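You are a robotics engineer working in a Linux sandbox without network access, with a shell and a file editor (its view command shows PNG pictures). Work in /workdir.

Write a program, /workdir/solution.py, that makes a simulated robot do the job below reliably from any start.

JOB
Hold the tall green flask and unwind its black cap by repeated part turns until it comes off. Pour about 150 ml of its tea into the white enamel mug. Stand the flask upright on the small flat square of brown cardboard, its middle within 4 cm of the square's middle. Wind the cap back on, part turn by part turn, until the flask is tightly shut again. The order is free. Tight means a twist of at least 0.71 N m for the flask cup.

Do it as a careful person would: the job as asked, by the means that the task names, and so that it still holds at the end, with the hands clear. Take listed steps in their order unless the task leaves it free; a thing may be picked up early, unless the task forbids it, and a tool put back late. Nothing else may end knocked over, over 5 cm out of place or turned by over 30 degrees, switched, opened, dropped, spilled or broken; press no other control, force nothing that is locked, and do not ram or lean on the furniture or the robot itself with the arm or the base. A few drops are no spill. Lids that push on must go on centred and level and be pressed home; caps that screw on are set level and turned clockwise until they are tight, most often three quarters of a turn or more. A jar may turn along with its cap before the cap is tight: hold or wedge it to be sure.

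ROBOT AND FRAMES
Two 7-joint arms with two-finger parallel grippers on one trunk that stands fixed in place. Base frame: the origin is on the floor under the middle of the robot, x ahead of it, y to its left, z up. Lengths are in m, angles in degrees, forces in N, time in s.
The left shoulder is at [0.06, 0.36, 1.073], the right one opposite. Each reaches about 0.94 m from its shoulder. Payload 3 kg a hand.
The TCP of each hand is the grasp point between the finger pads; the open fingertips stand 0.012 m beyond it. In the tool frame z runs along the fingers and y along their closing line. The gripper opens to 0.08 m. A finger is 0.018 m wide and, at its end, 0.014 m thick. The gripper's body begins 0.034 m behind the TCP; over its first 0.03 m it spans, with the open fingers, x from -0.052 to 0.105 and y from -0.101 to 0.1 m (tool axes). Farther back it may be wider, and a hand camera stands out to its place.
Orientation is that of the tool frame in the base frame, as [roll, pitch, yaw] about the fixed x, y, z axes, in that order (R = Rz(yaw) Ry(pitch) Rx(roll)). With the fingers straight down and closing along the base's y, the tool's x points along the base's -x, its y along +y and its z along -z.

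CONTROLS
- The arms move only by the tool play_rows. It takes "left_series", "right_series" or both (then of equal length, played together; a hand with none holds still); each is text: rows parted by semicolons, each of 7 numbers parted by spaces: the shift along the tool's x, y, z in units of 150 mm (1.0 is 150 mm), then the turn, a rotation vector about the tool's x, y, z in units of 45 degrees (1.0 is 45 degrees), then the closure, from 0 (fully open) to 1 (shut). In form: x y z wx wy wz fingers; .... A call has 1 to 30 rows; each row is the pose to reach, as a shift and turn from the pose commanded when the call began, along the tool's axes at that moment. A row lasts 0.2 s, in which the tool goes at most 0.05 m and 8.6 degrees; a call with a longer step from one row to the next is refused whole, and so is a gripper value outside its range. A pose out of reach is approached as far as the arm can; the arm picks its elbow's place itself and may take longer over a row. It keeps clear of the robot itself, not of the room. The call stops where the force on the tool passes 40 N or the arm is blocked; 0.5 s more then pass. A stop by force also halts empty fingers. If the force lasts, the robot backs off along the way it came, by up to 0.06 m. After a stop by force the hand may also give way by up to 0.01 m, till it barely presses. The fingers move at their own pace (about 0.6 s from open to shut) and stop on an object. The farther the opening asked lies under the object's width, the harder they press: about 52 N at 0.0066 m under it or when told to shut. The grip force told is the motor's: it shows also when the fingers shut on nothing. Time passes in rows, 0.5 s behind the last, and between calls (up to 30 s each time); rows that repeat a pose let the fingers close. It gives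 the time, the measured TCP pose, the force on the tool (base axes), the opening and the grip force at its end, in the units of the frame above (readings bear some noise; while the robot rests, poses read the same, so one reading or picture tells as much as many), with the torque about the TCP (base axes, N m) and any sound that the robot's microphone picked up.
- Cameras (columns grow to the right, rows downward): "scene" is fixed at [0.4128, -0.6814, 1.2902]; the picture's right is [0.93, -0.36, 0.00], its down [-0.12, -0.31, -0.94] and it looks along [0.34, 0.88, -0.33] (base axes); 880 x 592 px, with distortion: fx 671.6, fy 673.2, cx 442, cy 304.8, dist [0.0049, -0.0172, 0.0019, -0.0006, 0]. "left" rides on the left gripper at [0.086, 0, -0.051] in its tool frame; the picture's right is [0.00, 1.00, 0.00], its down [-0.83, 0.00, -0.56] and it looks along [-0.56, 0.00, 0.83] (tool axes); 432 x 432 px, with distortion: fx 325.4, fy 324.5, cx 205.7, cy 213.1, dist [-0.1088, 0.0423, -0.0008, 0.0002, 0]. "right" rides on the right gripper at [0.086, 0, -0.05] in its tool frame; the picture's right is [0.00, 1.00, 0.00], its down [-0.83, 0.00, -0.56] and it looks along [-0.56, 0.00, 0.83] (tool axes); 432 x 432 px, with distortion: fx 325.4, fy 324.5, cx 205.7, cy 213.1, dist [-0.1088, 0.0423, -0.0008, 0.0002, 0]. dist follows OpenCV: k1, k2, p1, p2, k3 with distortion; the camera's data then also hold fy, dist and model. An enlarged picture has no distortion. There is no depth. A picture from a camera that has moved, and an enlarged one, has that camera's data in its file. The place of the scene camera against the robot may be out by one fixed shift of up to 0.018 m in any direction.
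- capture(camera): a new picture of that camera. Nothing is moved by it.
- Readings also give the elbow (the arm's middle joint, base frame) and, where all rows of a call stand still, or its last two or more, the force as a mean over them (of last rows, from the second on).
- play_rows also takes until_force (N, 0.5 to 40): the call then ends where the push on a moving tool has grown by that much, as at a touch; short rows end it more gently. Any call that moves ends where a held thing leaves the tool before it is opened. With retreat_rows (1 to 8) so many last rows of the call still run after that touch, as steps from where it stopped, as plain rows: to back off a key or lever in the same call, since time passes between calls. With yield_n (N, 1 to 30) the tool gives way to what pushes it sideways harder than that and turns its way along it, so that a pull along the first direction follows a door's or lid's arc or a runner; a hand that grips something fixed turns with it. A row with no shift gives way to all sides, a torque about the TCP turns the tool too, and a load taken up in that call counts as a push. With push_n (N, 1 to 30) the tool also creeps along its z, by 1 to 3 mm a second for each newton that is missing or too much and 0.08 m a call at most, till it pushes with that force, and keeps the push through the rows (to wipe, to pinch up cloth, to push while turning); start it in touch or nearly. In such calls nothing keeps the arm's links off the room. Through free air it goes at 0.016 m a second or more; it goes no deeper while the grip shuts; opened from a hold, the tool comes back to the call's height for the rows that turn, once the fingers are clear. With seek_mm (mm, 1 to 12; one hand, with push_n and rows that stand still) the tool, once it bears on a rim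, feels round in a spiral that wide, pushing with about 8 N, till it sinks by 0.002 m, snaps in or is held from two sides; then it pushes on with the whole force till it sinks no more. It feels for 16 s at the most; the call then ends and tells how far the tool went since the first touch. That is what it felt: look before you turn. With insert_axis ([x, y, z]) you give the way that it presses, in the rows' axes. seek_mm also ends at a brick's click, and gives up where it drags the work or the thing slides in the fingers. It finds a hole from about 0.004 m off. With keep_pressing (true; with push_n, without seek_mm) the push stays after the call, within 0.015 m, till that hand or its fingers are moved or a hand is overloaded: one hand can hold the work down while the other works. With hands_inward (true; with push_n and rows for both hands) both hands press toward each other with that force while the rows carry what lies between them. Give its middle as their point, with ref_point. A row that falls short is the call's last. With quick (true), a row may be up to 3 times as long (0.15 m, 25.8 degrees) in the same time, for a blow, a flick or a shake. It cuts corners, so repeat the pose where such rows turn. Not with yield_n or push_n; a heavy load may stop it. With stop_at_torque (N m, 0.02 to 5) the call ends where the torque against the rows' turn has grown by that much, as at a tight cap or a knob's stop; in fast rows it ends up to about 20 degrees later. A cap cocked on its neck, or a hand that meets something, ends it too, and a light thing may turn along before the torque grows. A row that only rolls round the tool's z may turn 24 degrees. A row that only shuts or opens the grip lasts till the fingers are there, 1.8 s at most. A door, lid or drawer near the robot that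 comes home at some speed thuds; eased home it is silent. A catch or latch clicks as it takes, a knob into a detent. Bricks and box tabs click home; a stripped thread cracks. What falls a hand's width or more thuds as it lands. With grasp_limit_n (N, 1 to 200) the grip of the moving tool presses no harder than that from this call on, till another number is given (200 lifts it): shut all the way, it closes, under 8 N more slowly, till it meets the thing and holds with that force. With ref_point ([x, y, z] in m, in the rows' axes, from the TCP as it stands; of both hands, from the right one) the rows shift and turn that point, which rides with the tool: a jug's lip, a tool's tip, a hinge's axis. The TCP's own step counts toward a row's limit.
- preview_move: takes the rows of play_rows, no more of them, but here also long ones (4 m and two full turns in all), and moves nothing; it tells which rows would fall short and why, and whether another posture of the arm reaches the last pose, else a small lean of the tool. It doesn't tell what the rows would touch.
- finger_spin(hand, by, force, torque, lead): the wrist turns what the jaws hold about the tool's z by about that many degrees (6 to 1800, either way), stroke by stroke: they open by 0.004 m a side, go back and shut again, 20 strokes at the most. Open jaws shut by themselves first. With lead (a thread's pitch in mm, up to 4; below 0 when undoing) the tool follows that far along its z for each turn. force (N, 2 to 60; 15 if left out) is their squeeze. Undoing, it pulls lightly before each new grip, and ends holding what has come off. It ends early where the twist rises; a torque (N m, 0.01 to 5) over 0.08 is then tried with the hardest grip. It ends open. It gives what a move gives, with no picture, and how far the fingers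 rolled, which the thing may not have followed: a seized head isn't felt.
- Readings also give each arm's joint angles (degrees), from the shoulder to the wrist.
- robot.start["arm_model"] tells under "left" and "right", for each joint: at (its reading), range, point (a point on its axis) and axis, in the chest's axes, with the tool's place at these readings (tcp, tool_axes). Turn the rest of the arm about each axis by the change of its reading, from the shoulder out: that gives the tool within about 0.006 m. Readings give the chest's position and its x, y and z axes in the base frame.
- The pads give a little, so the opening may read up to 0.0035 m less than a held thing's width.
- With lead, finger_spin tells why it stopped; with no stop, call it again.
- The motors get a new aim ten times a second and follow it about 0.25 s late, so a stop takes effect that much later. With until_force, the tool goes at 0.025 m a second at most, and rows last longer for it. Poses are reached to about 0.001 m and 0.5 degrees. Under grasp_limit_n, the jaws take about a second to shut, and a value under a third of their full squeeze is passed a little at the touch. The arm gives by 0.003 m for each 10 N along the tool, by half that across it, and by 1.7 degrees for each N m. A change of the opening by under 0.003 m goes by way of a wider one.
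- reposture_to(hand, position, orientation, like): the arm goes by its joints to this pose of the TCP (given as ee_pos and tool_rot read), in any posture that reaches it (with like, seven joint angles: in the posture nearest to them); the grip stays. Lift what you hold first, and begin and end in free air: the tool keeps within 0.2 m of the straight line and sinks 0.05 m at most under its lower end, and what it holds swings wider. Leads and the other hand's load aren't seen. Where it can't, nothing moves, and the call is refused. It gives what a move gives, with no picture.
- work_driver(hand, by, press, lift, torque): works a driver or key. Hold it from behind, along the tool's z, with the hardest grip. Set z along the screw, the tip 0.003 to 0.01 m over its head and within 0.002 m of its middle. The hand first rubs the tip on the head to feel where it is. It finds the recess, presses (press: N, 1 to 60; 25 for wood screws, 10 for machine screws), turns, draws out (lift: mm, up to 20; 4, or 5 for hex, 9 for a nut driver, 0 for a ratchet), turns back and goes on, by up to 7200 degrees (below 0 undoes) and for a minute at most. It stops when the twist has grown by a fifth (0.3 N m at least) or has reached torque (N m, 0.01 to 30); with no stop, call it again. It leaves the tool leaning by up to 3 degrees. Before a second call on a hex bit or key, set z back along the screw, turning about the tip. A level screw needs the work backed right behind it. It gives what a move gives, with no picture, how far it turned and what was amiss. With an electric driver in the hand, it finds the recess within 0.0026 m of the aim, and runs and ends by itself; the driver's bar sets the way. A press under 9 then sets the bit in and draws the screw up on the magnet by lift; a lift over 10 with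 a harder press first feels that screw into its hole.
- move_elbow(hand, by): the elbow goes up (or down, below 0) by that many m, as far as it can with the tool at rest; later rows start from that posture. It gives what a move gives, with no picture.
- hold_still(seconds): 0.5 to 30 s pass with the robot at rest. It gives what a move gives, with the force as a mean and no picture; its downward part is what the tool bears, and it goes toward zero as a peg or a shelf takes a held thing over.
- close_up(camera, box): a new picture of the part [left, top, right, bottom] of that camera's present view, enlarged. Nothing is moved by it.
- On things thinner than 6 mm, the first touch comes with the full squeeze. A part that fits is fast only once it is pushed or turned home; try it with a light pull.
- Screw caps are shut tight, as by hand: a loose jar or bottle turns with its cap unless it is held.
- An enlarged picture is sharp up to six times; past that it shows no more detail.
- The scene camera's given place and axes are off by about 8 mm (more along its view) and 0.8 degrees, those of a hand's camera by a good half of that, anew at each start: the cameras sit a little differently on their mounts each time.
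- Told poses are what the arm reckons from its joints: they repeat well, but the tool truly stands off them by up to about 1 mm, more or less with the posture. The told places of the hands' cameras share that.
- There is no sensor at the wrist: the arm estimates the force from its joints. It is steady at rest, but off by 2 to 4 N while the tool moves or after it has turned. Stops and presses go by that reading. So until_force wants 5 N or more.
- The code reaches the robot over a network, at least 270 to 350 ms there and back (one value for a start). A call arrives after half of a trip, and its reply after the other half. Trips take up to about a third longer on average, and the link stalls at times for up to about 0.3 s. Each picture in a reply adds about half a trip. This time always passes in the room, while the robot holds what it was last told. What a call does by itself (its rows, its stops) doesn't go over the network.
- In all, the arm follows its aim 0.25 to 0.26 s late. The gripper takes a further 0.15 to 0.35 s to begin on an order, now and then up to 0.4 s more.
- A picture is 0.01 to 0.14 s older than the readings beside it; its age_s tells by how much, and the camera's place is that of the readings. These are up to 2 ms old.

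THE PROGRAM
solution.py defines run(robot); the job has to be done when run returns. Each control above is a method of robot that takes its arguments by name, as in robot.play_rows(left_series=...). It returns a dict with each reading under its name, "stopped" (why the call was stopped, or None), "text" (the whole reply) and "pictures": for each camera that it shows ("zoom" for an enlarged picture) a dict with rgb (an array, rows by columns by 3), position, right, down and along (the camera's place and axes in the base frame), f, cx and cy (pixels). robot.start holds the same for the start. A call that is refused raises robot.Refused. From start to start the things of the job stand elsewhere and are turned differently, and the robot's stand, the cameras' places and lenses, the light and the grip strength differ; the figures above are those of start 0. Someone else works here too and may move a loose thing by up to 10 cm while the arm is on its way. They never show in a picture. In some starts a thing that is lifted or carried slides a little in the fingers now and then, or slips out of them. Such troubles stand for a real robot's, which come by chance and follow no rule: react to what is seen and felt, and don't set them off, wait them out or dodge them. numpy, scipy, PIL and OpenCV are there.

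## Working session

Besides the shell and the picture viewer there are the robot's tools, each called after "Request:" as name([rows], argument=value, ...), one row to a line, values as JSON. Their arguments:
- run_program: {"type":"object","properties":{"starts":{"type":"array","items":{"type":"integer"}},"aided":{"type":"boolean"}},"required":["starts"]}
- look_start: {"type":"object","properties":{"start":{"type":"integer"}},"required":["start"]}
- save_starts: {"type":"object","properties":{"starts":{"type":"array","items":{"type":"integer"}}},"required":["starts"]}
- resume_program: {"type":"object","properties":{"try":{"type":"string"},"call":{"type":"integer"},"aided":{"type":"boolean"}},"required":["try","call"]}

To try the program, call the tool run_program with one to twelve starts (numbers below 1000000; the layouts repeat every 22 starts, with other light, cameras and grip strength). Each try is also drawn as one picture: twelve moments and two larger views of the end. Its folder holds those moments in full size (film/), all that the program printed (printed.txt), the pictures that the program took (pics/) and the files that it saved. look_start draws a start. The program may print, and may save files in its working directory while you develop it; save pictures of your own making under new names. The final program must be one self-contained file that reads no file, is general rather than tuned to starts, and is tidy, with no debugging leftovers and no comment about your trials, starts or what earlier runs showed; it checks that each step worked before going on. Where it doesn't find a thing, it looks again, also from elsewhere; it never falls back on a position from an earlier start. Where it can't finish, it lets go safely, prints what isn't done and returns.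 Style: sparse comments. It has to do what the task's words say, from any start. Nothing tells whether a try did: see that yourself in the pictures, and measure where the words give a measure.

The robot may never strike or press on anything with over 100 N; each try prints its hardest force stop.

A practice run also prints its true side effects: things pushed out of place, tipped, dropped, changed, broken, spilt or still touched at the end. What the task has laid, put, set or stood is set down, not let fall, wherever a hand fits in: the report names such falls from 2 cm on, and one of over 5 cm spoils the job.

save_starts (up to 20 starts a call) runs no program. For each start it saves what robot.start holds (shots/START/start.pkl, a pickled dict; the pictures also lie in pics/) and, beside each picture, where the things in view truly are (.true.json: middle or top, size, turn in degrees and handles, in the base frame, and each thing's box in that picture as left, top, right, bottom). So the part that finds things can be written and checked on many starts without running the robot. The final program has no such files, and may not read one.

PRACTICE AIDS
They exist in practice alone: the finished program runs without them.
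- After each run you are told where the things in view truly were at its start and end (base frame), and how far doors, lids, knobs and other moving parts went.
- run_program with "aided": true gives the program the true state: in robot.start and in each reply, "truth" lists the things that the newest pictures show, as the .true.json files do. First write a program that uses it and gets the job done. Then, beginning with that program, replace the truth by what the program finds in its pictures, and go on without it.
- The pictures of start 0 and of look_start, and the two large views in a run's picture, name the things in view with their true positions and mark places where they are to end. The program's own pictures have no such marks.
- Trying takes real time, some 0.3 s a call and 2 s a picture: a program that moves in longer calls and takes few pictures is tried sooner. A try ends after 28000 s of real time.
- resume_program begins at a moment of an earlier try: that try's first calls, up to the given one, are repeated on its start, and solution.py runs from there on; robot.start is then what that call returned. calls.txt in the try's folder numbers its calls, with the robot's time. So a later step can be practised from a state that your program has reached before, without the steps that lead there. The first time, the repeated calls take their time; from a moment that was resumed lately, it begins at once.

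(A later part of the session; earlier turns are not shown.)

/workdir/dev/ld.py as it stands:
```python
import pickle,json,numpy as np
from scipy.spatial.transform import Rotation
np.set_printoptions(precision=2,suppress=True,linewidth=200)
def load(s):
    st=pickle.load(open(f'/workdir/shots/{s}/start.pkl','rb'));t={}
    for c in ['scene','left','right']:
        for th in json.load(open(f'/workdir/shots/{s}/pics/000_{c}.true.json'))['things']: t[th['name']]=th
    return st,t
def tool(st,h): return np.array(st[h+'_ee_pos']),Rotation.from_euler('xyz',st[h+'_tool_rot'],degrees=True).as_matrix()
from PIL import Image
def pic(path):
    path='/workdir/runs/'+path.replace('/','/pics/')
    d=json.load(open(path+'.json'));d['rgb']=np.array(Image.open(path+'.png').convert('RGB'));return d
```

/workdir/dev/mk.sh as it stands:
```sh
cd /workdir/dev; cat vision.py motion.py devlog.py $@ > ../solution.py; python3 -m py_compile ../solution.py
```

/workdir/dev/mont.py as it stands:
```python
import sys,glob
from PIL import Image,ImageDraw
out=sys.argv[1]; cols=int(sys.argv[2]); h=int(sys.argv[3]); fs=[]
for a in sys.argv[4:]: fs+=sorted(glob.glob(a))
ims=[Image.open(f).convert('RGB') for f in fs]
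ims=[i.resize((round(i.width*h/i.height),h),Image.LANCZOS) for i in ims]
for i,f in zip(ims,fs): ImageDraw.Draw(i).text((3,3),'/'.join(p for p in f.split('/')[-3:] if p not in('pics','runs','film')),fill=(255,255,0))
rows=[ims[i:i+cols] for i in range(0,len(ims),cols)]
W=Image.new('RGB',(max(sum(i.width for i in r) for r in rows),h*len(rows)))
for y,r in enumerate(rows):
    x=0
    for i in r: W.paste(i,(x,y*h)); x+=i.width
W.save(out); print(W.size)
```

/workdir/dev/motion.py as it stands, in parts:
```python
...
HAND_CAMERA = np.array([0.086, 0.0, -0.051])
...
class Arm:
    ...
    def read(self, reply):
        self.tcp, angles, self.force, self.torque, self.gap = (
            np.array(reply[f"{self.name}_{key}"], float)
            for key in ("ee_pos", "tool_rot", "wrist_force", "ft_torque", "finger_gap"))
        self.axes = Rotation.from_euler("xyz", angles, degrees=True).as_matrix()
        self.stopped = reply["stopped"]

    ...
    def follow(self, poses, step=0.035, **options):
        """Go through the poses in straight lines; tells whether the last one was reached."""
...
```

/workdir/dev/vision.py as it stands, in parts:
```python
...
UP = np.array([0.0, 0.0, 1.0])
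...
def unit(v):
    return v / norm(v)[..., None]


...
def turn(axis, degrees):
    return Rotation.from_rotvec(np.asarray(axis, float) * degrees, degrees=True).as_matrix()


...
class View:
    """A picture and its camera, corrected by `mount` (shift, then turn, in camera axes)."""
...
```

View /workdir/runs/012_start11/film.png

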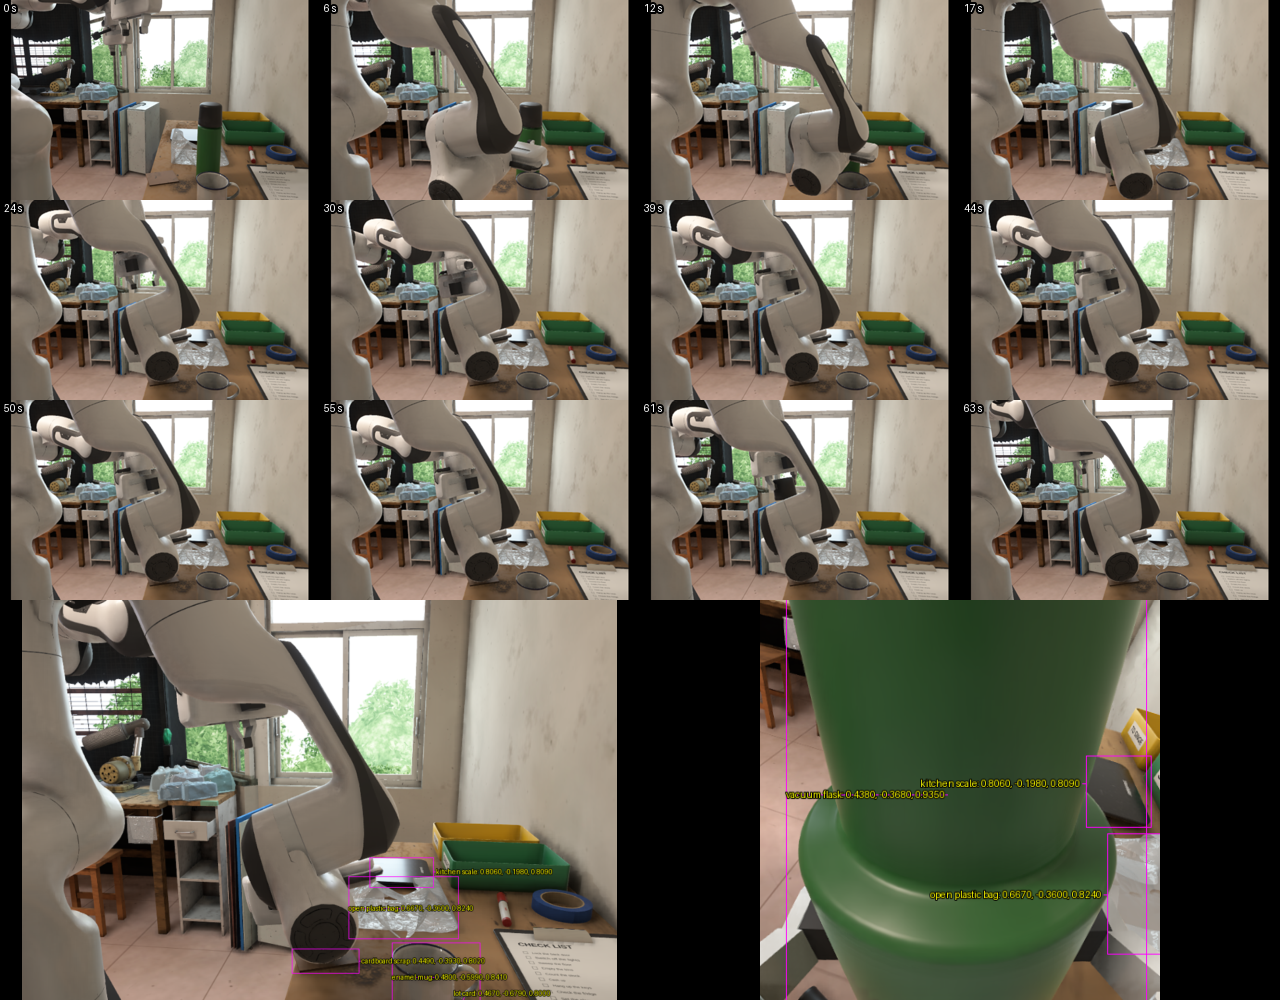

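```bash
cd /workdir; cat > dev/pr.sh <<'E'
# pr.sh RUN [from] [to] [width]
python3 - "$@" <<'P'
import sys,re
a=sys.argv[1:]+[None]*3;lo=int(a[1] or 0);hi=int(a[2] or 9999);w=int(a[3] or 200);n=0
for l in open('/workdir/runs/%s/printed.txt'%a[0]):
    m=re.match(r'(\d+) ',l)
    if m: n=int(m[1])
    if not l.strip() or 'File' in l or '~~' in l or ' capture ' in l or 'close_u' in l: continue
    if 'TRUE' in l and not re.search('flask|mug|cardb',l): continue
    if 'TEXT stopped in' in l: continue
    l=l.replace('      ',' ').replace('play_ro ','').replace('vacuum ','').replace('; the commanded pose now lies on the row\'s line, as far along as the tool got','').replace('; the commanded pose is now the measured one','')
    if lo<=n<=hi: print(l.rstrip()[:w])
P
E
sh dev/pr.sh 012_start17 0 12 150;  sh dev/pr.sh 012_start17 24 99 170
```

```text
 TRUE flask [0.661, -0.12, 0.926] 168.0 0
 TRUE enamel mug [0.813, -0.135, 0.841] 0.0 1
 TRUE cardboard scrap [0.87, 0.007, 0.802] 171.0 0
 TRUE flask cup [0.661, -0.12, 1.032] 168.0 0
## STEP survey None None None
## STEP uncap [ 0.67 -0.13  0.8 ] [ 0.794 -0.138  0.879] [0.864 0.002 0.804]
1 repostu  R t4.3 [0.5528,-0.3,1.1099] [-77.9,-89.8,-46.5] F[-0.4,0.8,1.1] T[0.1,-0.09,0.06] gap 0.0799 0 q[-15,-12,2,149,106,76,42]
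## flask 0 [ 0.655 -0.125  0.8  ] [ 0.6594 -0.118   0.8   ]
3  R t6.9 [0.5858,-0.2315,0.9897] [-151.0,-90.0,27.5] F[-1.0,2.5,2.2] T[-0.07,0.0,-0.22] gap 0.0799 0 q[-10,9,6,143,117,76,24]
## flask 1 [ 0.6594 -0.118   0.8   ] [ 0.6588 -0.1216  0.8   ]
5  R t9.7 [0.6252,-0.1727,0.95] [46.8,-90.0,-170.1] F[-0.7,-1.0,0.6] T[0.15,-0.15,0.11] gap 0.0799 0 q[-6,20,10,134,123,72,19]
## flask 2 [ 0.6638 -0.1116  0.8   ] [ 0.6595 -0.1223  0.8   ]
7  R t12.1 [0.6559,-0.1284,0.9501] [38.7,-89.9,-162.0] F[-2.9,-2.7,0.3] T[0.12,-0.12,-0.04] gap 0.0799 0 q[-2,25,12,127,127,68,20]
8  R t14.1 [0.6557,-0.1281,0.9503] [56.2,-89.7,-179.5] F[-1.8,-2.8,-0.6] T[0.19,-0.21,0.06] gap 0.0729 47 q[-2,25,12,127,127,68,19]
## lean 4
9  R t15.1 [0.6485,-0.1221,0.9522] [95.8,-86.2,140.2] F[0.2,-3.0,-1.7] T[0.29,-0.22,0.21] gap 0.0729 47 q[-1,23,12,128,129,67,15]
 TRUE flask [0.655, -0.115, 0.928] 168.0 4 inhand [-24.2  -0.2   9.7]
 TRUE flask cup [0.65, -0.11, 1.033] 168.0 4
11  L t20.9 [0.6437,-0.1097,1.1174] [177.0,-2.2,16.1] F[-0.7,-1.1,2.9] T[-0.04,-0.07,0.26] gap 0.0799 0 q[25,39,24,58,-16,82,-119] | R F[-2.2,-0.9,-2.
 TRUE flask [0.655, -0.114, 0.928] 168.0 4 inhand [-24.3  -0.4  10.3]
 TRUE flask [0.655, -0.115, 0.928] 168.0 4 inhand [-24.3   0.2   9.5]
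24  L t52.0 [0.6475,-0.1123,1.0507] [177.0,2.8,96.2] F[5.1,1.8,-0.4] T[0.08,0.08,-0.09] gap 0.0729 47 q[31,38,12,67,-8,71,-41] | R F[-4.1,-2.5,-2.0] T[0.21,-0.07,0.12] 0.
 TRUE flask [0.654, -0.115, 0.928] 168.0 4 inhand [-24.   -0.1  10. ]
 TRUE flask cup [0.648, -0.111, 1.038] -152.0 4 inhand [ 1.9 -0.  12.6]
25  L t53.2 [0.6473,-0.1122,1.0541] [177.1,2.8,96.2] F[4.3,2.3,-1.2] T[0.14,0.14,-0.19] gap 0.0729 47 q[31,38,12,67,-8,72,-41] | R F[-4.1,-2.3,-1.8] T[0.26,-0.08,0.15] 0.
 TRUE flask [0.654, -0.115, 0.928] 168.0 3 inhand [-24.   -0.3  10.1]
 TRUE flask cup [0.648, -0.111, 1.041] -152.0 4 inhand [ 1.8  0.2 13.1]
## pull 0.0034
26  L t57.7 [0.6477,-0.1121,1.0514] [177.2,3.1,96.0] F[4.0,2.2,-0.1] T[0.08,-0.11,-0.16] gap 0.0733 47 q[30,38,13,67,-8,71,-41] | R F[-4.9,-2.7,0.5] T[0.0,0.03,0.09] 0.07
 TRUE flask cup [0.649, -0.111, 1.039] -73.0 4 inhand [ 1.6  0.8 12.4]
27  L t58.9 [0.6477,-0.1123,1.0557] [177.2,3.1,96.0] F[3.8,1.5,-1.6] T[0.14,-0.06,-0.25] gap 0.0733 47 q[30,38,13,67,-8,72,-42] | R F[-5.0,-2.4,0.0] T[0.1,0.04,0.03] 0.07
 TRUE flask cup [0.648, -0.11, 1.043] -73.0 4 inhand [ 2.9 -0.1 12.6]
## pull 0.0043
28 {'until_force': 15} L t62.3 [0.6428,-0.1099,1.1173] [177.3,3.0,95.9] F[-0.1,0.2,0.4] T[-0.05,0.03,-0.01] gap 0.0733 47 q[31,37,13,59,-8,80,-42] | R F[-1.1,-2.1,-0.5] T
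 TRUE flask [0.655, -0.115, 0.928] 168.0 3 inhand [-24.1  -0.    9.9]
 TRUE flask cup [0.644, -0.108, 1.105] -73.0 4 inhand [ 2.4  0.8 12.2]
 TRUE flask cup [0.644, -0.108, 1.104] -73.0 4 inhand [ 2.5  0.8 13.2]
 TRUE flask cup [0.644, -0.108, 1.105] -73.0 4 inhand [ 2.4  0.8 12.2]
31  L t65.0 [0.5815,-0.0593,1.1574] [177.4,3.0,96.0] F[-0.6,-0.1,2.1] T[-0.09,0.06,0.15] gap 0.0733 47 q[27,18,14,83,-4,75,-43] | R F[-1.8,0.3,-0.2] T[0.05,0.27,-0.01] 0.
 TRUE flask cup [0.582, -0.057, 1.145] -73.0 4 inhand [ 2.9  0.2 12.3]
## STEP pour [ 0.6595 -0.1223  0.8   ] [ 0.794 -0.138  0.879] [0.864 0.002 0.804]
32  L t68.6 [0.749,0.0996,1.1563] [141.2,-10.3,1.5] F[-1.5,1.2,1.4] T[0.23,0.05,0.15] gap 0.0733 47 q[-4,23,23,85,31,56,-181] | R F[-0.2,-2.3,-2.3] T[0.24,0.19,0.3] 0.072
 TRUE flask cup [0.753, 0.092, 1.147] -170.0 39 inhand [ 2.1 -0.2 12.5]
## mug [ 0.8002 -0.1326  0.8776] [0.93]
34  R t71.6 [0.6987,-0.0779,0.9696] [169.0,-89.3,69.9] F[-0.3,-4.7,3.9] T[-0.15,-0.1,0.26] gap 0.0722 47 q[2,29,14,115,126,60,24]
 TRUE flask [0.698, -0.078, 0.929] 164.0 6 inhand [-40.6  -0.6   0. ]
36  R t75.1 [0.6991,-0.0776,0.9261] [-89.4,-24.9,-31.7] F[-1.4,-0.3,-0.9] T[-0.16,-0.53,-0.17] gap 0.0718 45 q[-5,36,21,113,125,61,83]
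 TRUE flask [0.668, -0.057, 0.909] -178.0 65 inhand [-41.   -0.2   1.2]
 TRUE flask cup [0.754, 0.092, 1.147] -170.0 39 inhand [ 2.7  0.1 12.9]
## tea 66.0 0.0 (0.009, 0.0, 39) 0.8167
38  R t77.4 [0.6989,-0.0759,0.9256] [-90.0,-22.0,-31.5] F[-1.1,-1.4,0.2] T[-0.23,-0.48,-0.07] gap 0.0718 44 q[-6,36,21,113,125,60,86]
 TRUE flask [0.667, -0.055, 0.91] -175.0 68 inhand [-41.2   0.2   1.2]
 TRUE flask [0.667, -0.056, 0.91] -175.0 68 inhand [-40.7   0.4   0.3]
## tea 68.0 0.0 (0.01, 0.0, 37) 0.8
40  R t79.1 [0.6991,-0.0795,0.9202] [-90.1,-19.8,-32.0] F[-3.1,0.8,-1.2] T[-0.07,-0.44,-0.34] gap 0.0718 44 q[-6,37,21,113,125,60,87]
 TRUE flask [0.667, -0.058, 0.906] -173.0 70 inhand [-41.1   0.3   1.2]
 TRUE flask cup [0.753, 0.092, 1.147] -170.0 39 inhand [ 1.9  0.2 12.9]
 TRUE flask cup [0.754, 0.092, 1.147] -170.0 39 inhand [ 2.9  0.1 13. ]
## tea 70.0 0.0 (0.0145, 0.02, 36) 0.7833
42  R t80.7 [0.6991,-0.0769,0.9206] [-90.1,-18.3,-31.4] F[-0.9,-1.5,-1.5] T[-0.12,-0.52,0.02] gap 0.0718 45 q[-6,37,22,113,125,60,89]
 TRUE flask [0.666, -0.056, 0.908] -170.0 72 inhand [-41.1  -0.3   0.6]
 TRUE flask [0.666, -0.056, 0.907] -170.0 72 inhand [-41.4   0.6   0.6]
## tea 72.0 0.0 (0.0205, 0.01, 36) 0.7917
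44  R t82.3 [0.6989,-0.0786,0.921] [-89.9,-16.1,-31.5] F[-1.3,0.1,-1.7] T[-0.1,-0.57,-0.1] gap 0.0718 44 q[-6,37,22,113,124,60,91]
 TRUE flask [0.666, -0.057, 0.91] -166.0 74 inhand [-40.8  -0.3   1.2]
## tea 74.0 0.0 (0.0125, 0.01, 37) 0.7917
46  R t83.9 [0.699,-0.0787,0.9212] [-90.1,-13.8,-31.4] F[-2.9,0.4,-1.6] T[-0.13,-0.53,-0.2] gap 0.0718 45 q[-7,37,22,113,124,60,94]
 TRUE flask [0.665, -0.057, 0.912] -162.0 76 inhand [-41.4  -0.7   0.8]
 TRUE flask [0.666, -0.057, 0.912] -162.0 76 inhand [-40.5  -0.5   1.3]
## tea 76.0 0.0 (0.069, 0.0, 33) 0.7667
48  R t85.5 [0.6997,-0.0776,0.9211] [-89.9,-12.1,-31.5] F[-1.8,-0.7,-1.5] T[-0.17,-0.55,-0.08] gap 0.0718 45 q[-7,37,22,113,124,60,95]
 TRUE flask [0.666, -0.056, 0.913] -157.0 78 inhand [-40.8  -0.5   0.8]
## tea 78.0 0.0 (0.0375, 0.01, 34) 0.775
50  R t87.1 [0.6987,-0.0786,0.9218] [-89.8,-9.8,-31.5] F[-1.6,-1.2,-0.9] T[-0.13,-0.49,-0.01] gap 0.0718 45 q[-7,37,23,113,124,60,97]
 TRUE flask [0.665, -0.057, 0.915] -151.0 80 inhand [-40.6  -0.1   0.8]
 TRUE flask cup [0.753, 0.092, 1.147] -170.0 39 inhand [ 1.8  0.1 12.8]
 TRUE flask cup [0.754, 0.092, 1.147] -170.0 39 inhand [ 2.8  0.1 12.9]
## tea 80.0 0.0 (0.0665, 0.0, 35) 0.7667
52  R t88.7 [0.6992,-0.0776,0.9209] [-90.3,-7.8,-31.4] F[-0.8,-0.5,0.9] T[-0.33,-0.33,-0.03] gap 0.0718 45 q[-7,37,23,113,124,59,99]
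 TRUE flask [0.665, -0.056, 0.915] -146.0 82 inhand [-40.9   0.4   0.6]
## tea 82.0 0.0 (0.056, 0.05, 39) 0.7333
54  R t90.4 [0.6989,-0.0781,0.9212] [-89.8,-6.1,-31.9] F[2.2,0.0,-0.5] T[-0.11,-0.43,0.16] gap 0.0718 45 q[-8,37,23,113,125,60,101]
 TRUE flask [0.665, -0.056, 0.917] -140.0 84 inhand [-40.7  -0.1   0.8]
## tea 84.0 4.9017 (0.0745, 0.41, 29) 0.7417
56  R t92.0 [0.6982,-0.0782,0.9197] [-90.3,-4.4,-31.3] F[0.5,-0.5,-0.8] T[-0.08,-0.48,0.05] gap 0.0718 45 q[-8,37,23,113,124,59,103]
 TRUE flask [0.664, -0.056, 0.916] -134.0 86 inhand [-40.9   0.6   1.2]
 TRUE flask [0.664, -0.056, 0.917] -134.0 86 inhand [-40.8  -0.4   1.2]
## tea 85.7713 36.7625 (0.068, 0.6, 33) 0.7333
58  R t93.6 [0.6999,-0.0782,0.9204] [-89.8,-3.4,-31.7] F[-2.3,0.9,1.1] T[-0.17,-0.34,-0.27] gap 0.0718 44 q[-8,38,24,113,124,59,103]
 TRUE flask [0.666, -0.056, 0.918] -130.0 87 inhand [-40.6  -0.    1.1]
## tea 86.2844 78.4267 (0.0595, 0.62, 28) 0.7167
60  R t95.2 [0.6989,-0.0784,0.9205] [-89.9,-4.0,-31.7] F[-1.2,0.2,0.8] T[-0.16,-0.42,-0.13] gap 0.0718 44 q[-8,37,24,113,124,59,103]
 TRUE flask [0.664, -0.056, 0.918] -133.0 86 inhand [-41.5  -0.4   0.7]
## tea 86.2487 105.3859 (0.054, 0.76, 29) 0.725
62  R t96.9 [0.6993,-0.0779,0.9201] [-90.0,-3.5,-31.2] F[-2.2,1.8,0.7] T[-0.14,-0.35,-0.34] gap 0.0718 44 q[-8,38,24,113,124,59,104]
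 TRUE flask [0.665, -0.056, 0.918] -131.0 86 inhand [-40.7  -0.4   1. ]
 TRUE flask cup [0.753, 0.092, 1.147] -170.0 39 inhand [ 1.8  0.1 12.8]
 TRUE flask cup [0.754, 0.092, 1.147] -170.0 39 inhand [ 2.8  0.1 12.9]
## tea 86.1803 115.1892 (0.052, 0.67, 29) 0.725
64  R t98.5 [0.699,-0.078,0.9201] [-90.1,-3.6,-31.6] F[-1.0,0.7,-0.3] T[-0.02,-0.39,-0.13] gap 0.0718 44 q[-8,37,24,113,124,59,103]
## tea 86.6511 124.9926 (0.05, 0.66, 29) 0.7167
66  R t100.1 [0.6989,-0.078,0.9203] [-90.2,-3.2,-31.7] F[-0.1,0.0,-0.9] T[0.03,-0.44,-0.04] gap 0.0718 45 q[-8,37,24,113,124,59,104]
 TRUE flask [0.664, -0.056, 0.918] -130.0 87 inhand [-41.3  -0.    0.4]
## tea 86.8605 137.2468 (0.0475, 0.65, 30) 0.725
68  R t104.1 [0.6986,-0.0778,0.9693] [-63.2,-88.6,-58.2] F[-1.5,-2.4,4.2] T[0.41,0.17,0.32] gap 0.0718 44 q[0,30,16,116,126,61,24]
 TRUE flask [0.698, -0.076, 0.928] 163.0 4 inhand [-41.3  -0.5   0.8]
 TRUE flask cup [0.753, 0.092, 1.147] -170.0 39 inhand [ 2.   0.1 12.9]
## tea 86.8605 149.5009 (0.045, 0.33, 43) 0.9333
poured 149.50093310178582
## STEP recap [ 0.6595 -0.1223  0.8   ] [ 0.8002 -0.1326  0.8776] [0.864 0.002 0.804]
71  R t107.1 [0.6578,-0.1256,0.9698] [31.6,-88.5,-155.2] F[0.8,3.5,9.4] T[0.82,-0.42,-0.11] gap 0.0714 44 q[-4,23,15,127,127,67,20]
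 TRUE flask [0.663, -0.119, 0.929] 159.0 7 inhand [-41.    0.1   7.5]
72 {'until_force': 6} R t108.6 [0.6576,-0.1259,0.9698] [30.3,-88.4,-153.8] F[1.4,-0.4,0.8] T[-0.1,0.07,0.16] gap 0.0714 44 q[-4,23,15,127,127,67,20]
 STOPPED stopped in row 3 (right hand): the force on the tool changed by as much as was asked
## lean 6
73  R t109.7 [0.6487,-0.1154,0.972] [97.9,-84.2,138.6] F[3.6,0.4,-6.5] T[0.05,-0.15,0.41] gap 0.0714 44 q[-3,21,15,128,128,64,15]
 TRUE flask [0.656, -0.112, 0.931] 159.0 8 inhand [-41.1   0.1   7.4]
 TRUE flask cup [0.754, 0.092, 1.147] -170.0 39 inhand [ 2.9  0.2 12.8]
 TRUE flask [0.657, -0.112, 0.932] 160.0 8 inhand [-40.2   1.    8. ]
 TRUE flask cup [0.753, 0.092, 1.147] -170.0 39 inhand [ 1.9  0.3 12.6]
75  L t115.2 [0.6404,-0.0967,1.1373] [175.8,4.4,96.6] F[-0.2,0.0,-0.5] T[0.17,0.01,0.07] gap 0.0733 47 q[29,33,14,64,-8,78,-42] | R F[1.8,-0.1,-3.8] T[-0.19,0.05,0.3] 0.0
 TRUE flask [0.656, -0.111, 0.931] 160.0 8 inhand [-41.1  -0.2   7.2]
 TRUE flask cup [0.642, -0.095, 1.125] -72.0 6 inhand [ 2.4  0.9 12.2]
 TRUE flask cup [0.641, -0.096, 1.125] -72.0 6 inhand [ 1.6 -0.2 12.2]
77 {'until_force': 8} L t119.1 [0.6433,-0.1011,1.1002] [176.0,4.8,96.6] F[1.3,1.4,1.1] T[-0.37,0.25,0.01] gap 0.0733 47 q[28,34,14,69,-8,72,-41] | R F[2.9,1.4,-2.3] T[-0.
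 STOPPED stopped in row 12 (left hand): the force on the tool changed by as much as was asked
 TRUE flask [0.657, -0.112, 0.93] 160.0 8 inhand [-40.5   0.7   7.4]
 TRUE flask cup [0.644, -0.1, 1.088] -72.0 6 inhand [ 2.  -0.  12.1]
## seated 0.0295
78 {'push_n': 6,'seek_mm': 5} L t136.6 [0.6402,-0.0993,1.0993] [176.2,5.4,96.2] F[0.9,-4.2,8.0] T[-0.57,0.21,0.09] gap 0.0733 47 q[28,32,15,71,-7,71,-42] | R F[2.8,4.8,-1
 TEXT the left tool went since the first touch: [-0.0032, 0.0021, -0.0008]
 TRUE flask [0.656, -0.109, 0.93] 160.0 8 inhand [-40.3   0.6   6.4]
 TRUE flask cup [0.641, -0.098, 1.087] -73.0 7 inhand [ 2.4  0.1 12.2]
79 {'until_force': 8} L t138.1 [0.6408,-0.098,1.0996] [176.1,5.1,96.2] F[-1.2,-2.3,0.8] T[0.04,-0.02,0.0] gap 0.0733 47 q[28,32,15,71,-7,71,-42] | R F[2.4,0.9,-1.0] T[-0.
 STOPPED stopped in row 3 (left hand): the force on the tool changed by as much as was asked
 TRUE flask [0.656, -0.108, 0.93] 160.0 8 inhand [-40.1   0.1   6.8]
 TRUE flask cup [0.642, -0.097, 1.087] -73.0 7 inhand [ 2.   0.4 12.5]
Traceback (most recent call last):
<run_path>.Setback: the cap does not go over the neck
```

View /workdir/runs/012_start17/film.png

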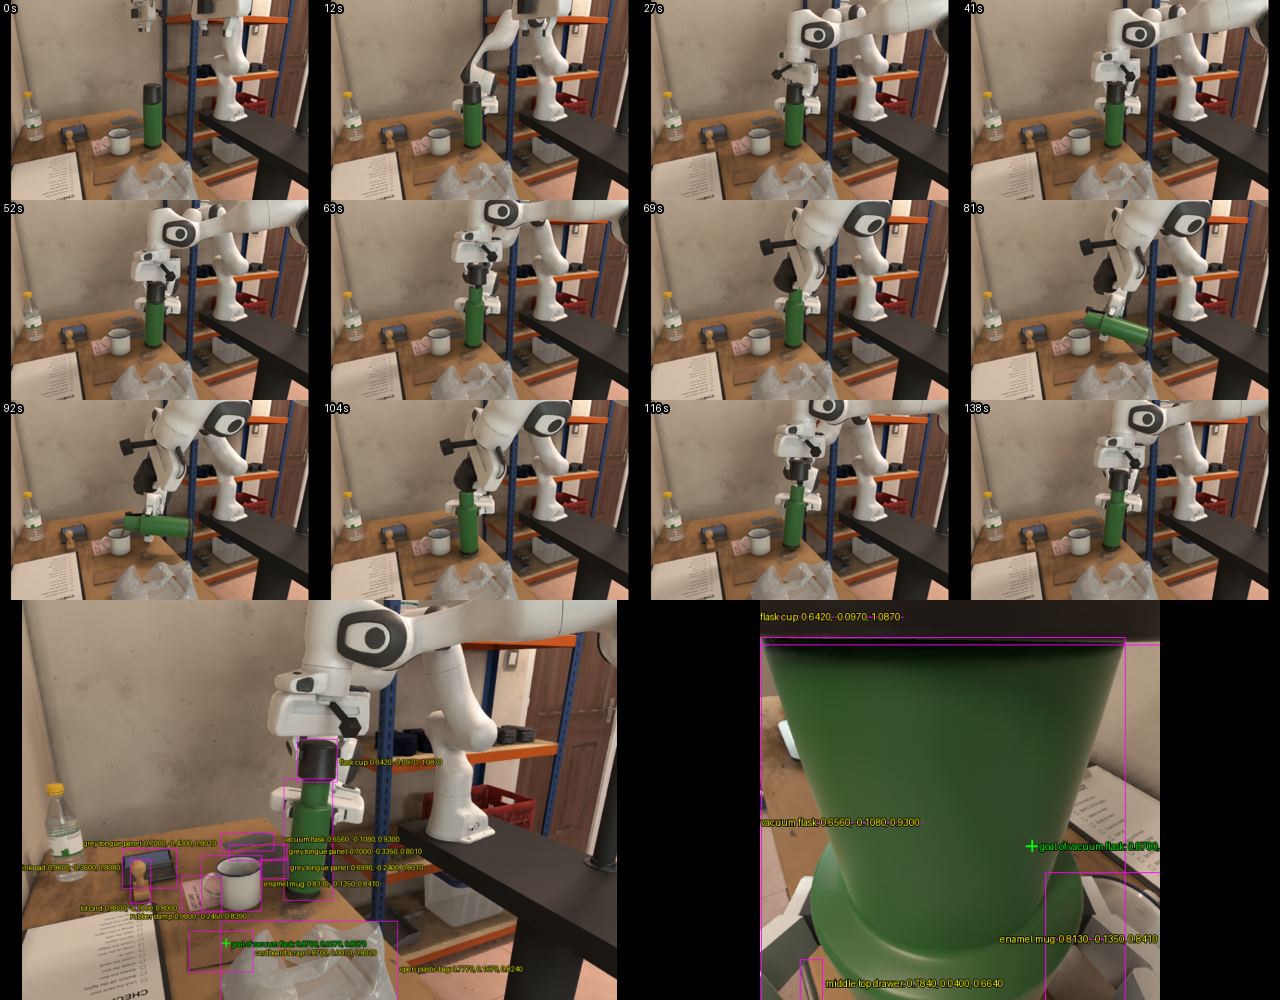

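```bash
cd /workdir/dev; cat > x1.py <<'E'
def _run(robot):
    def look(eye, target):
        s = unit(np.array(target) - eye); x = unit(UP - (UP @ s) * s)
        R = np.c_[x, np.cross(s, x), s] @ turn([0, 1, 0], 28)
        robot.reposture_to(hand='left', position=(eye - R @ HAND_CAMERA).tolist(), orientation=Rotation.from_matrix(R).as_euler('xyz', degrees=True).tolist())
        robot.capture(camera='left')
    look(np.array([0.55, 0.25, 1.35]), [0.35, -0.35, 1.3])
    look(np.array([0.7, 0.1, 1.55]), [0.3, -0.35, 1.3])
E
sh mk.sh x1.py
```

```text
(no output)
```

Request:
resume_program(try="012_start0", call=1, aided=true)

```text
start 0: the program ran to its end; ended at 5 s after 1 calls; force stops 0; side effects: none; picture: runs/013_start0/film.png
truly, at the start (base frame, m): vacuum flask middle [0.843, 0.012, 0.926], turned -85.0 degrees; enamel mug middle [0.863, -0.085, 0.841], turned 0.0 degrees; cardboard scrap middle [0.708, -0.076, 0.802], turned -62.0 degrees; flask cup middle [0.843, 0.012, 1.032], turned -85.0 degrees
truly, at the end (base frame, m): vacuum flask middle [0.843, 0.012, 0.926], turned -85.0 degrees; enamel mug middle [0.863, -0.085, 0.841], turned 0.0 degrees; cardboard scrap middle [0.708, -0.076, 0.802], turned -62.0 degrees; flask cup middle [0.843, 0.012, 1.032], turned -85.0 degrees; grey tongue panel middle [0.749, -0.19, 0.801], its own corners [[0.82, -0.216, 0.801], [0.82, -0.164, 0.801], [0.691, -0.156, 0.801], [0.691, -0.224, 0.801]], 100% lying open; grey tongue panel middle [0.75, -0.285, 0.801], its own corners [[0.822, -0.304, 0.801], [0.817, -0.252, 0.801], [0.688, -0.258, 0.801], [0.695, -0.325, 0.801]], 100% lying open; lot card middle [0.91, -0.15, 0.8], turned -90.0 degrees
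```

```bash
cd /workdir; sh dev/pr.sh 013_start0; python3 dev/mont.py pics/a.png 2 640 runs/013_start0/pics/00[2-9]_left.png
```

```text
 TRUE flask [0.843, 0.012, 0.926] -85.0 0
 TRUE enamel mug [0.863, -0.085, 0.841] 0.0 1
 TRUE cardboard scrap [0.708, -0.076, 0.802] -62.0 0
 TRUE flask cup [0.843, 0.012, 1.032] -85.0 0
1 reposture_to REFUSED it found no way there; nothing moved
Traceback (most recent call last):
Refused: it found no way there; nothing movedTraceback (most recent call last):
  File "/workdir/dev/mont.py", line 9, in <module>
    W=Image.new('RGB',(max(sum(i.width for i in r) for r in rows),h*len(rows)))
                       ~~~^^^^^^^^^^^^^^^^^^^^^^^^^^^^^^^^^^^^^^^
ValueError: max() iterable argument is empty
```

View /workdir/pics/a.png

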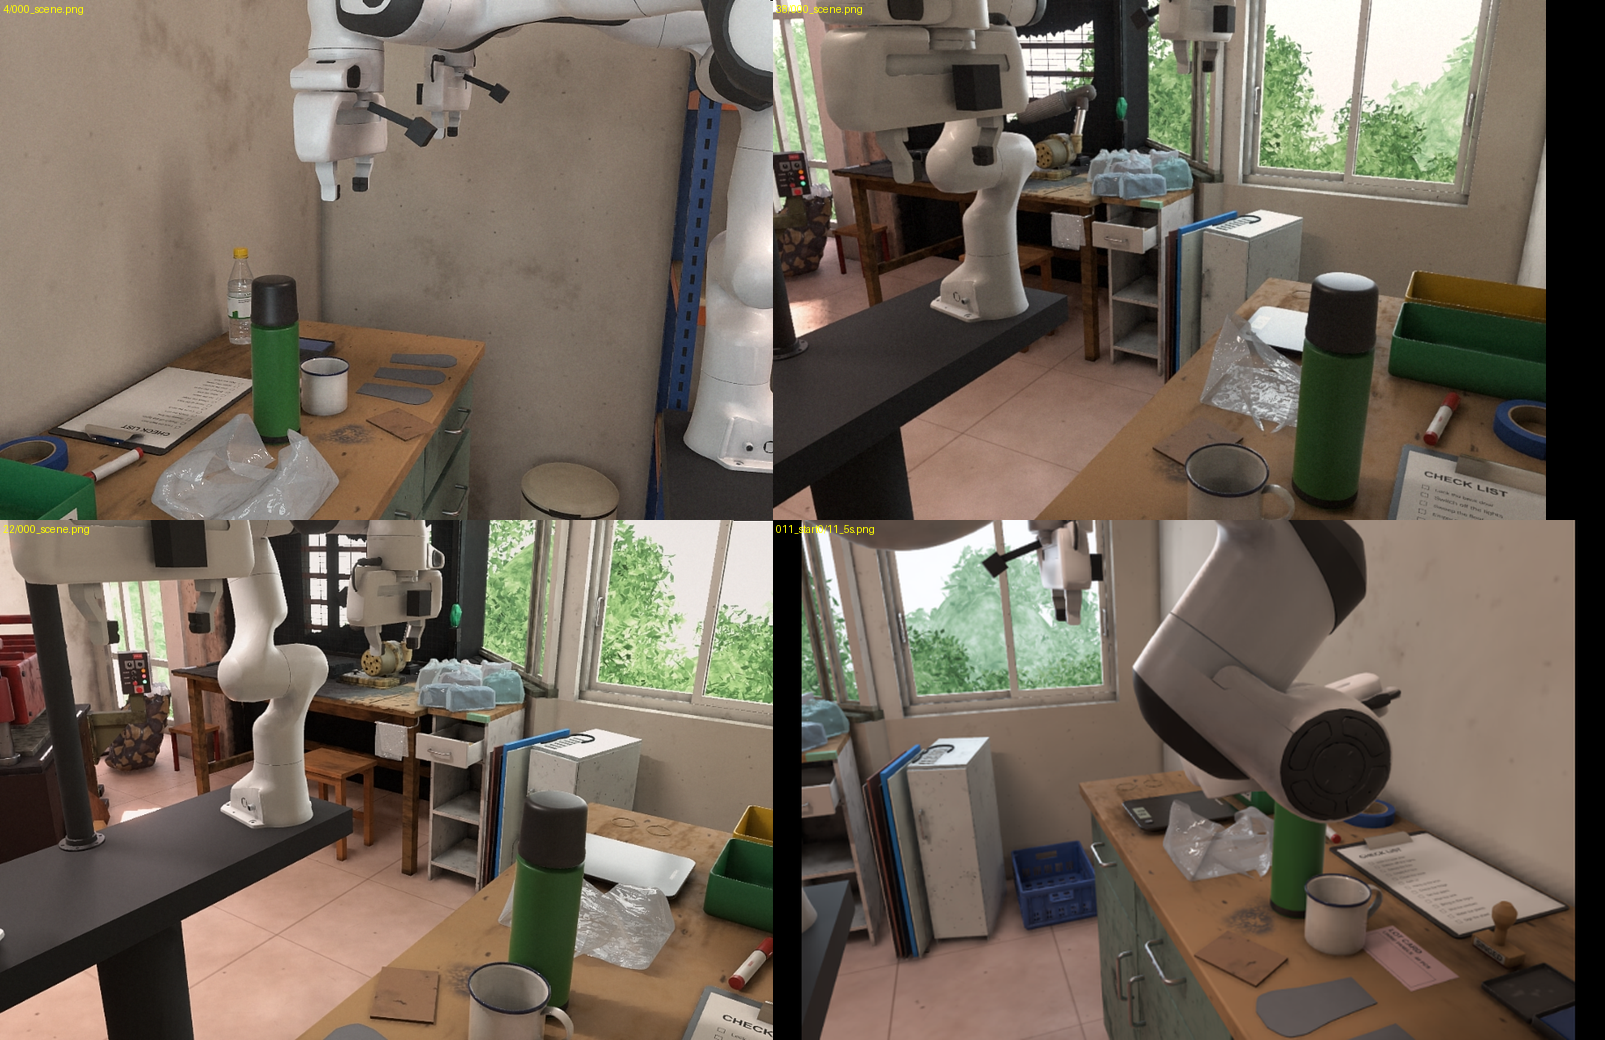

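```bash
cd /workdir/dev; cat > x1.py <<'E'
def _run(robot):
    a = Arm.__new__(Arm); a.robot, a.name, a.closure = robot, 'left', 0; a.read(robot.start)
    R = turn(UP, -100) @ a.axes
    a.follow([(np.array([0.55, 0.22, 1.3]), R), (np.array([0.5, 0.15, 1.35]), R @ turn([0, 1, 0], -45))])
    robot.capture(camera='left')
    R = turn(UP, -25) @ R
    a.follow([(np.array([0.65, 0.0, 1.35]), R @ turn([0, 1, 0], -45))])
    robot.capture(camera='left')
E
sh mk.sh x1.py; rm ../pics/a.png
```

```text
(no output)
```

Request:
resume_program(try="012_start0", call=1, aided=true)

```text
start 0: the program ran to its end; ended at 13 s after 4 calls; force stops 0; side effects: none; picture: runs/014_start0/film.png
truly, at the start (base frame, m): vacuum flask middle [0.843, 0.012, 0.926], turned -85.0 degrees; enamel mug middle [0.863, -0.085, 0.841], turned 0.0 degrees; cardboard scrap middle [0.708, -0.076, 0.802], turned -62.0 degrees; flask cup middle [0.843, 0.012, 1.032], turned -85.0 degrees
truly, at the end (base frame, m): vacuum flask middle [0.843, 0.012, 0.926], turned -85.0 degrees; enamel mug middle [0.863, -0.085, 0.841], turned 0.0 degrees; cardboard scrap middle [0.708, -0.076, 0.802], turned -62.0 degrees; flask cup middle [0.843, 0.012, 1.032], turned -85.0 degrees; grey tongue panel middle [0.749, -0.19, 0.801], its own corners [[0.82, -0.216, 0.801], [0.82, -0.164, 0.801], [0.691, -0.156, 0.801], [0.691, -0.224, 0.801]], 100% lying open; grey tongue panel middle [0.75, -0.285, 0.801], its own corners [[0.822, -0.304, 0.801], [0.817, -0.252, 0.801], [0.688, -0.258, 0.801], [0.695, -0.325, 0.801]], 100% lying open; lot card middle [0.91, -0.15, 0.8], turned -90.0 degrees
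```

```bash
cd /workdir; sh dev/pr.sh 014_start0; python3 dev/mont.py pics/a.png 2 640 runs/014_start0/pics/00[2-9]_left.png
```

```text
 TRUE flask [0.843, 0.012, 0.926] -85.0 0
 TRUE enamel mug [0.863, -0.085, 0.841] 0.0 1
 TRUE cardboard scrap [0.708, -0.076, 0.802] -62.0 0
 TRUE flask cup [0.843, 0.012, 1.032] -85.0 0
1  L t9.1 [0.4999,0.1501,1.3503] [-179.8,44.9,80.0] F[-2.6,-0.1,1.9] T[0.27,-0.13,0.12] gap 0.0799 0 q[14,-14,-5,102,44,92,-89]
 TEXT the right forearm leant on something, up to 17 N | stops so far: 1
3  L t12.3 [0.6234,0.0274,1.3497] [179.8,44.9,59.6] F[-2.6,0.2,2.6] T[0.21,-0.18,0.06] gap 0.0799 0 q[16,38,0,31,49,115,-84]
 TEXT left hand out of reach, approached as far as the arm can: row 6 (row 6: the arm is stretched; short by 0.008 m and 1.0 degrees) | the right forearm leant on something, up to 22 N | stops so far:
(1280, 640)
```

View /workdir/pics/a.png

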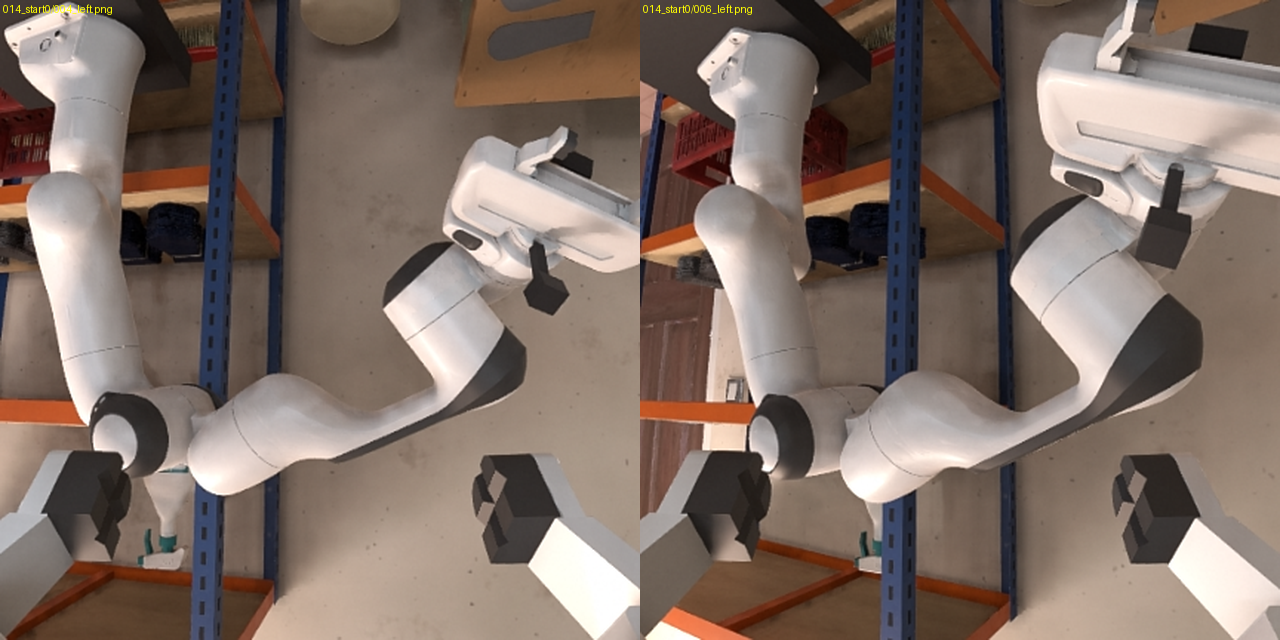

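```bash
cd /workdir/dev; python3 - <<'E'
from vision import *
from ld import *
def ray(v,px):
    K=np.array([[v.focal[0],0,v.centre[0]],[0,v.focal[1],v.centre[1]],[0,0,1]])
    x,y=cv2.undistortPoints(np.array([[px]],float),K,np.array(v.dist,float))[0,0]
    return v.eye,unit(np.array([x,y,1])@v.axes)
def tri(*rs):
    A=sum(np.eye(3)-np.outer(d,d) for o,d in rs);b=sum((np.eye(3)-np.outer(d,d))@o for o,d in rs);return np.linalg.solve(A,b)
a,b=View(pic('014_start0/003_left')),View(pic('014_start0/006_left'));k=432/640
for n,p,q in[('post/shelf',(212,168),(255,152)),('shelf corner',(278,250),(362,240)),('post/upper shelf',(195,575),(245,582)),('bench corner',(455,106),(494,57)),('spray',(185,550),(250,560))]:
    print(n,tri(ray(a,np.array(p)*k),ray(b,np.array(q)*k)))
E
ls ../runs/014_start0/pics
```

```text
004_left.json
004_left.png
006_left.json
006_left.pngTraceback (most recent call last):
  File "<stdin>", line 9, in <module>
  File "/workdir/dev/ld.py", line 13, in pic
    d=json.load(open(path+'.json'));d['rgb']=np.array(Image.open(path+'.png').convert('RGB'));return d
                ~~~~^^^^^^^^^^^^^^
FileNotFoundError: [Errno 2] No such file or directory: '/workdir/runs/014_start0/pics/003_left.json'
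```

```bash
cd /workdir/dev; python3 - <<'E'
from vision import *
from ld import *
def ray(v,px):
    K=np.array([[v.focal[0],0,v.centre[0]],[0,v.focal[1],v.centre[1]],[0,0,1]])
    x,y=cv2.undistortPoints(np.array([[px]],float),K,np.array(v.dist,float))[0,0]
    return v.eye,unit(np.array([x,y,1])@v.axes)
def tri(*rs):
    A=sum(np.eye(3)-np.outer(d,d) for o,d in rs);b=sum((np.eye(3)-np.outer(d,d))@o for o,d in rs);return np.linalg.solve(A,b)
a,b=View(pic('014_start0/004_left')),View(pic('014_start0/006_left'));k=432/640
for n,p,q in[('post/shelf',(212,168),(255,152)),('shelf corner',(278,250),(362,240)),('post/upper shelf',(195,575),(245,582)),('bench corner',(455,106),(494,57)),('spray',(185,550),(250,560))]:
    print(n,tri(ray(a,np.array(p)*k),ray(b,np.array(q)*k)))
E
```

```text
post/shelf [ 0.21 -0.5   0.89]
shelf corner [ 0.24 -0.9   0.93]
post/upper shelf [ 0.21 -0.5   1.59]
bench corner [ 0.63 -0.45  0.88]
spray [ 0.16 -0.58  1.58]
```

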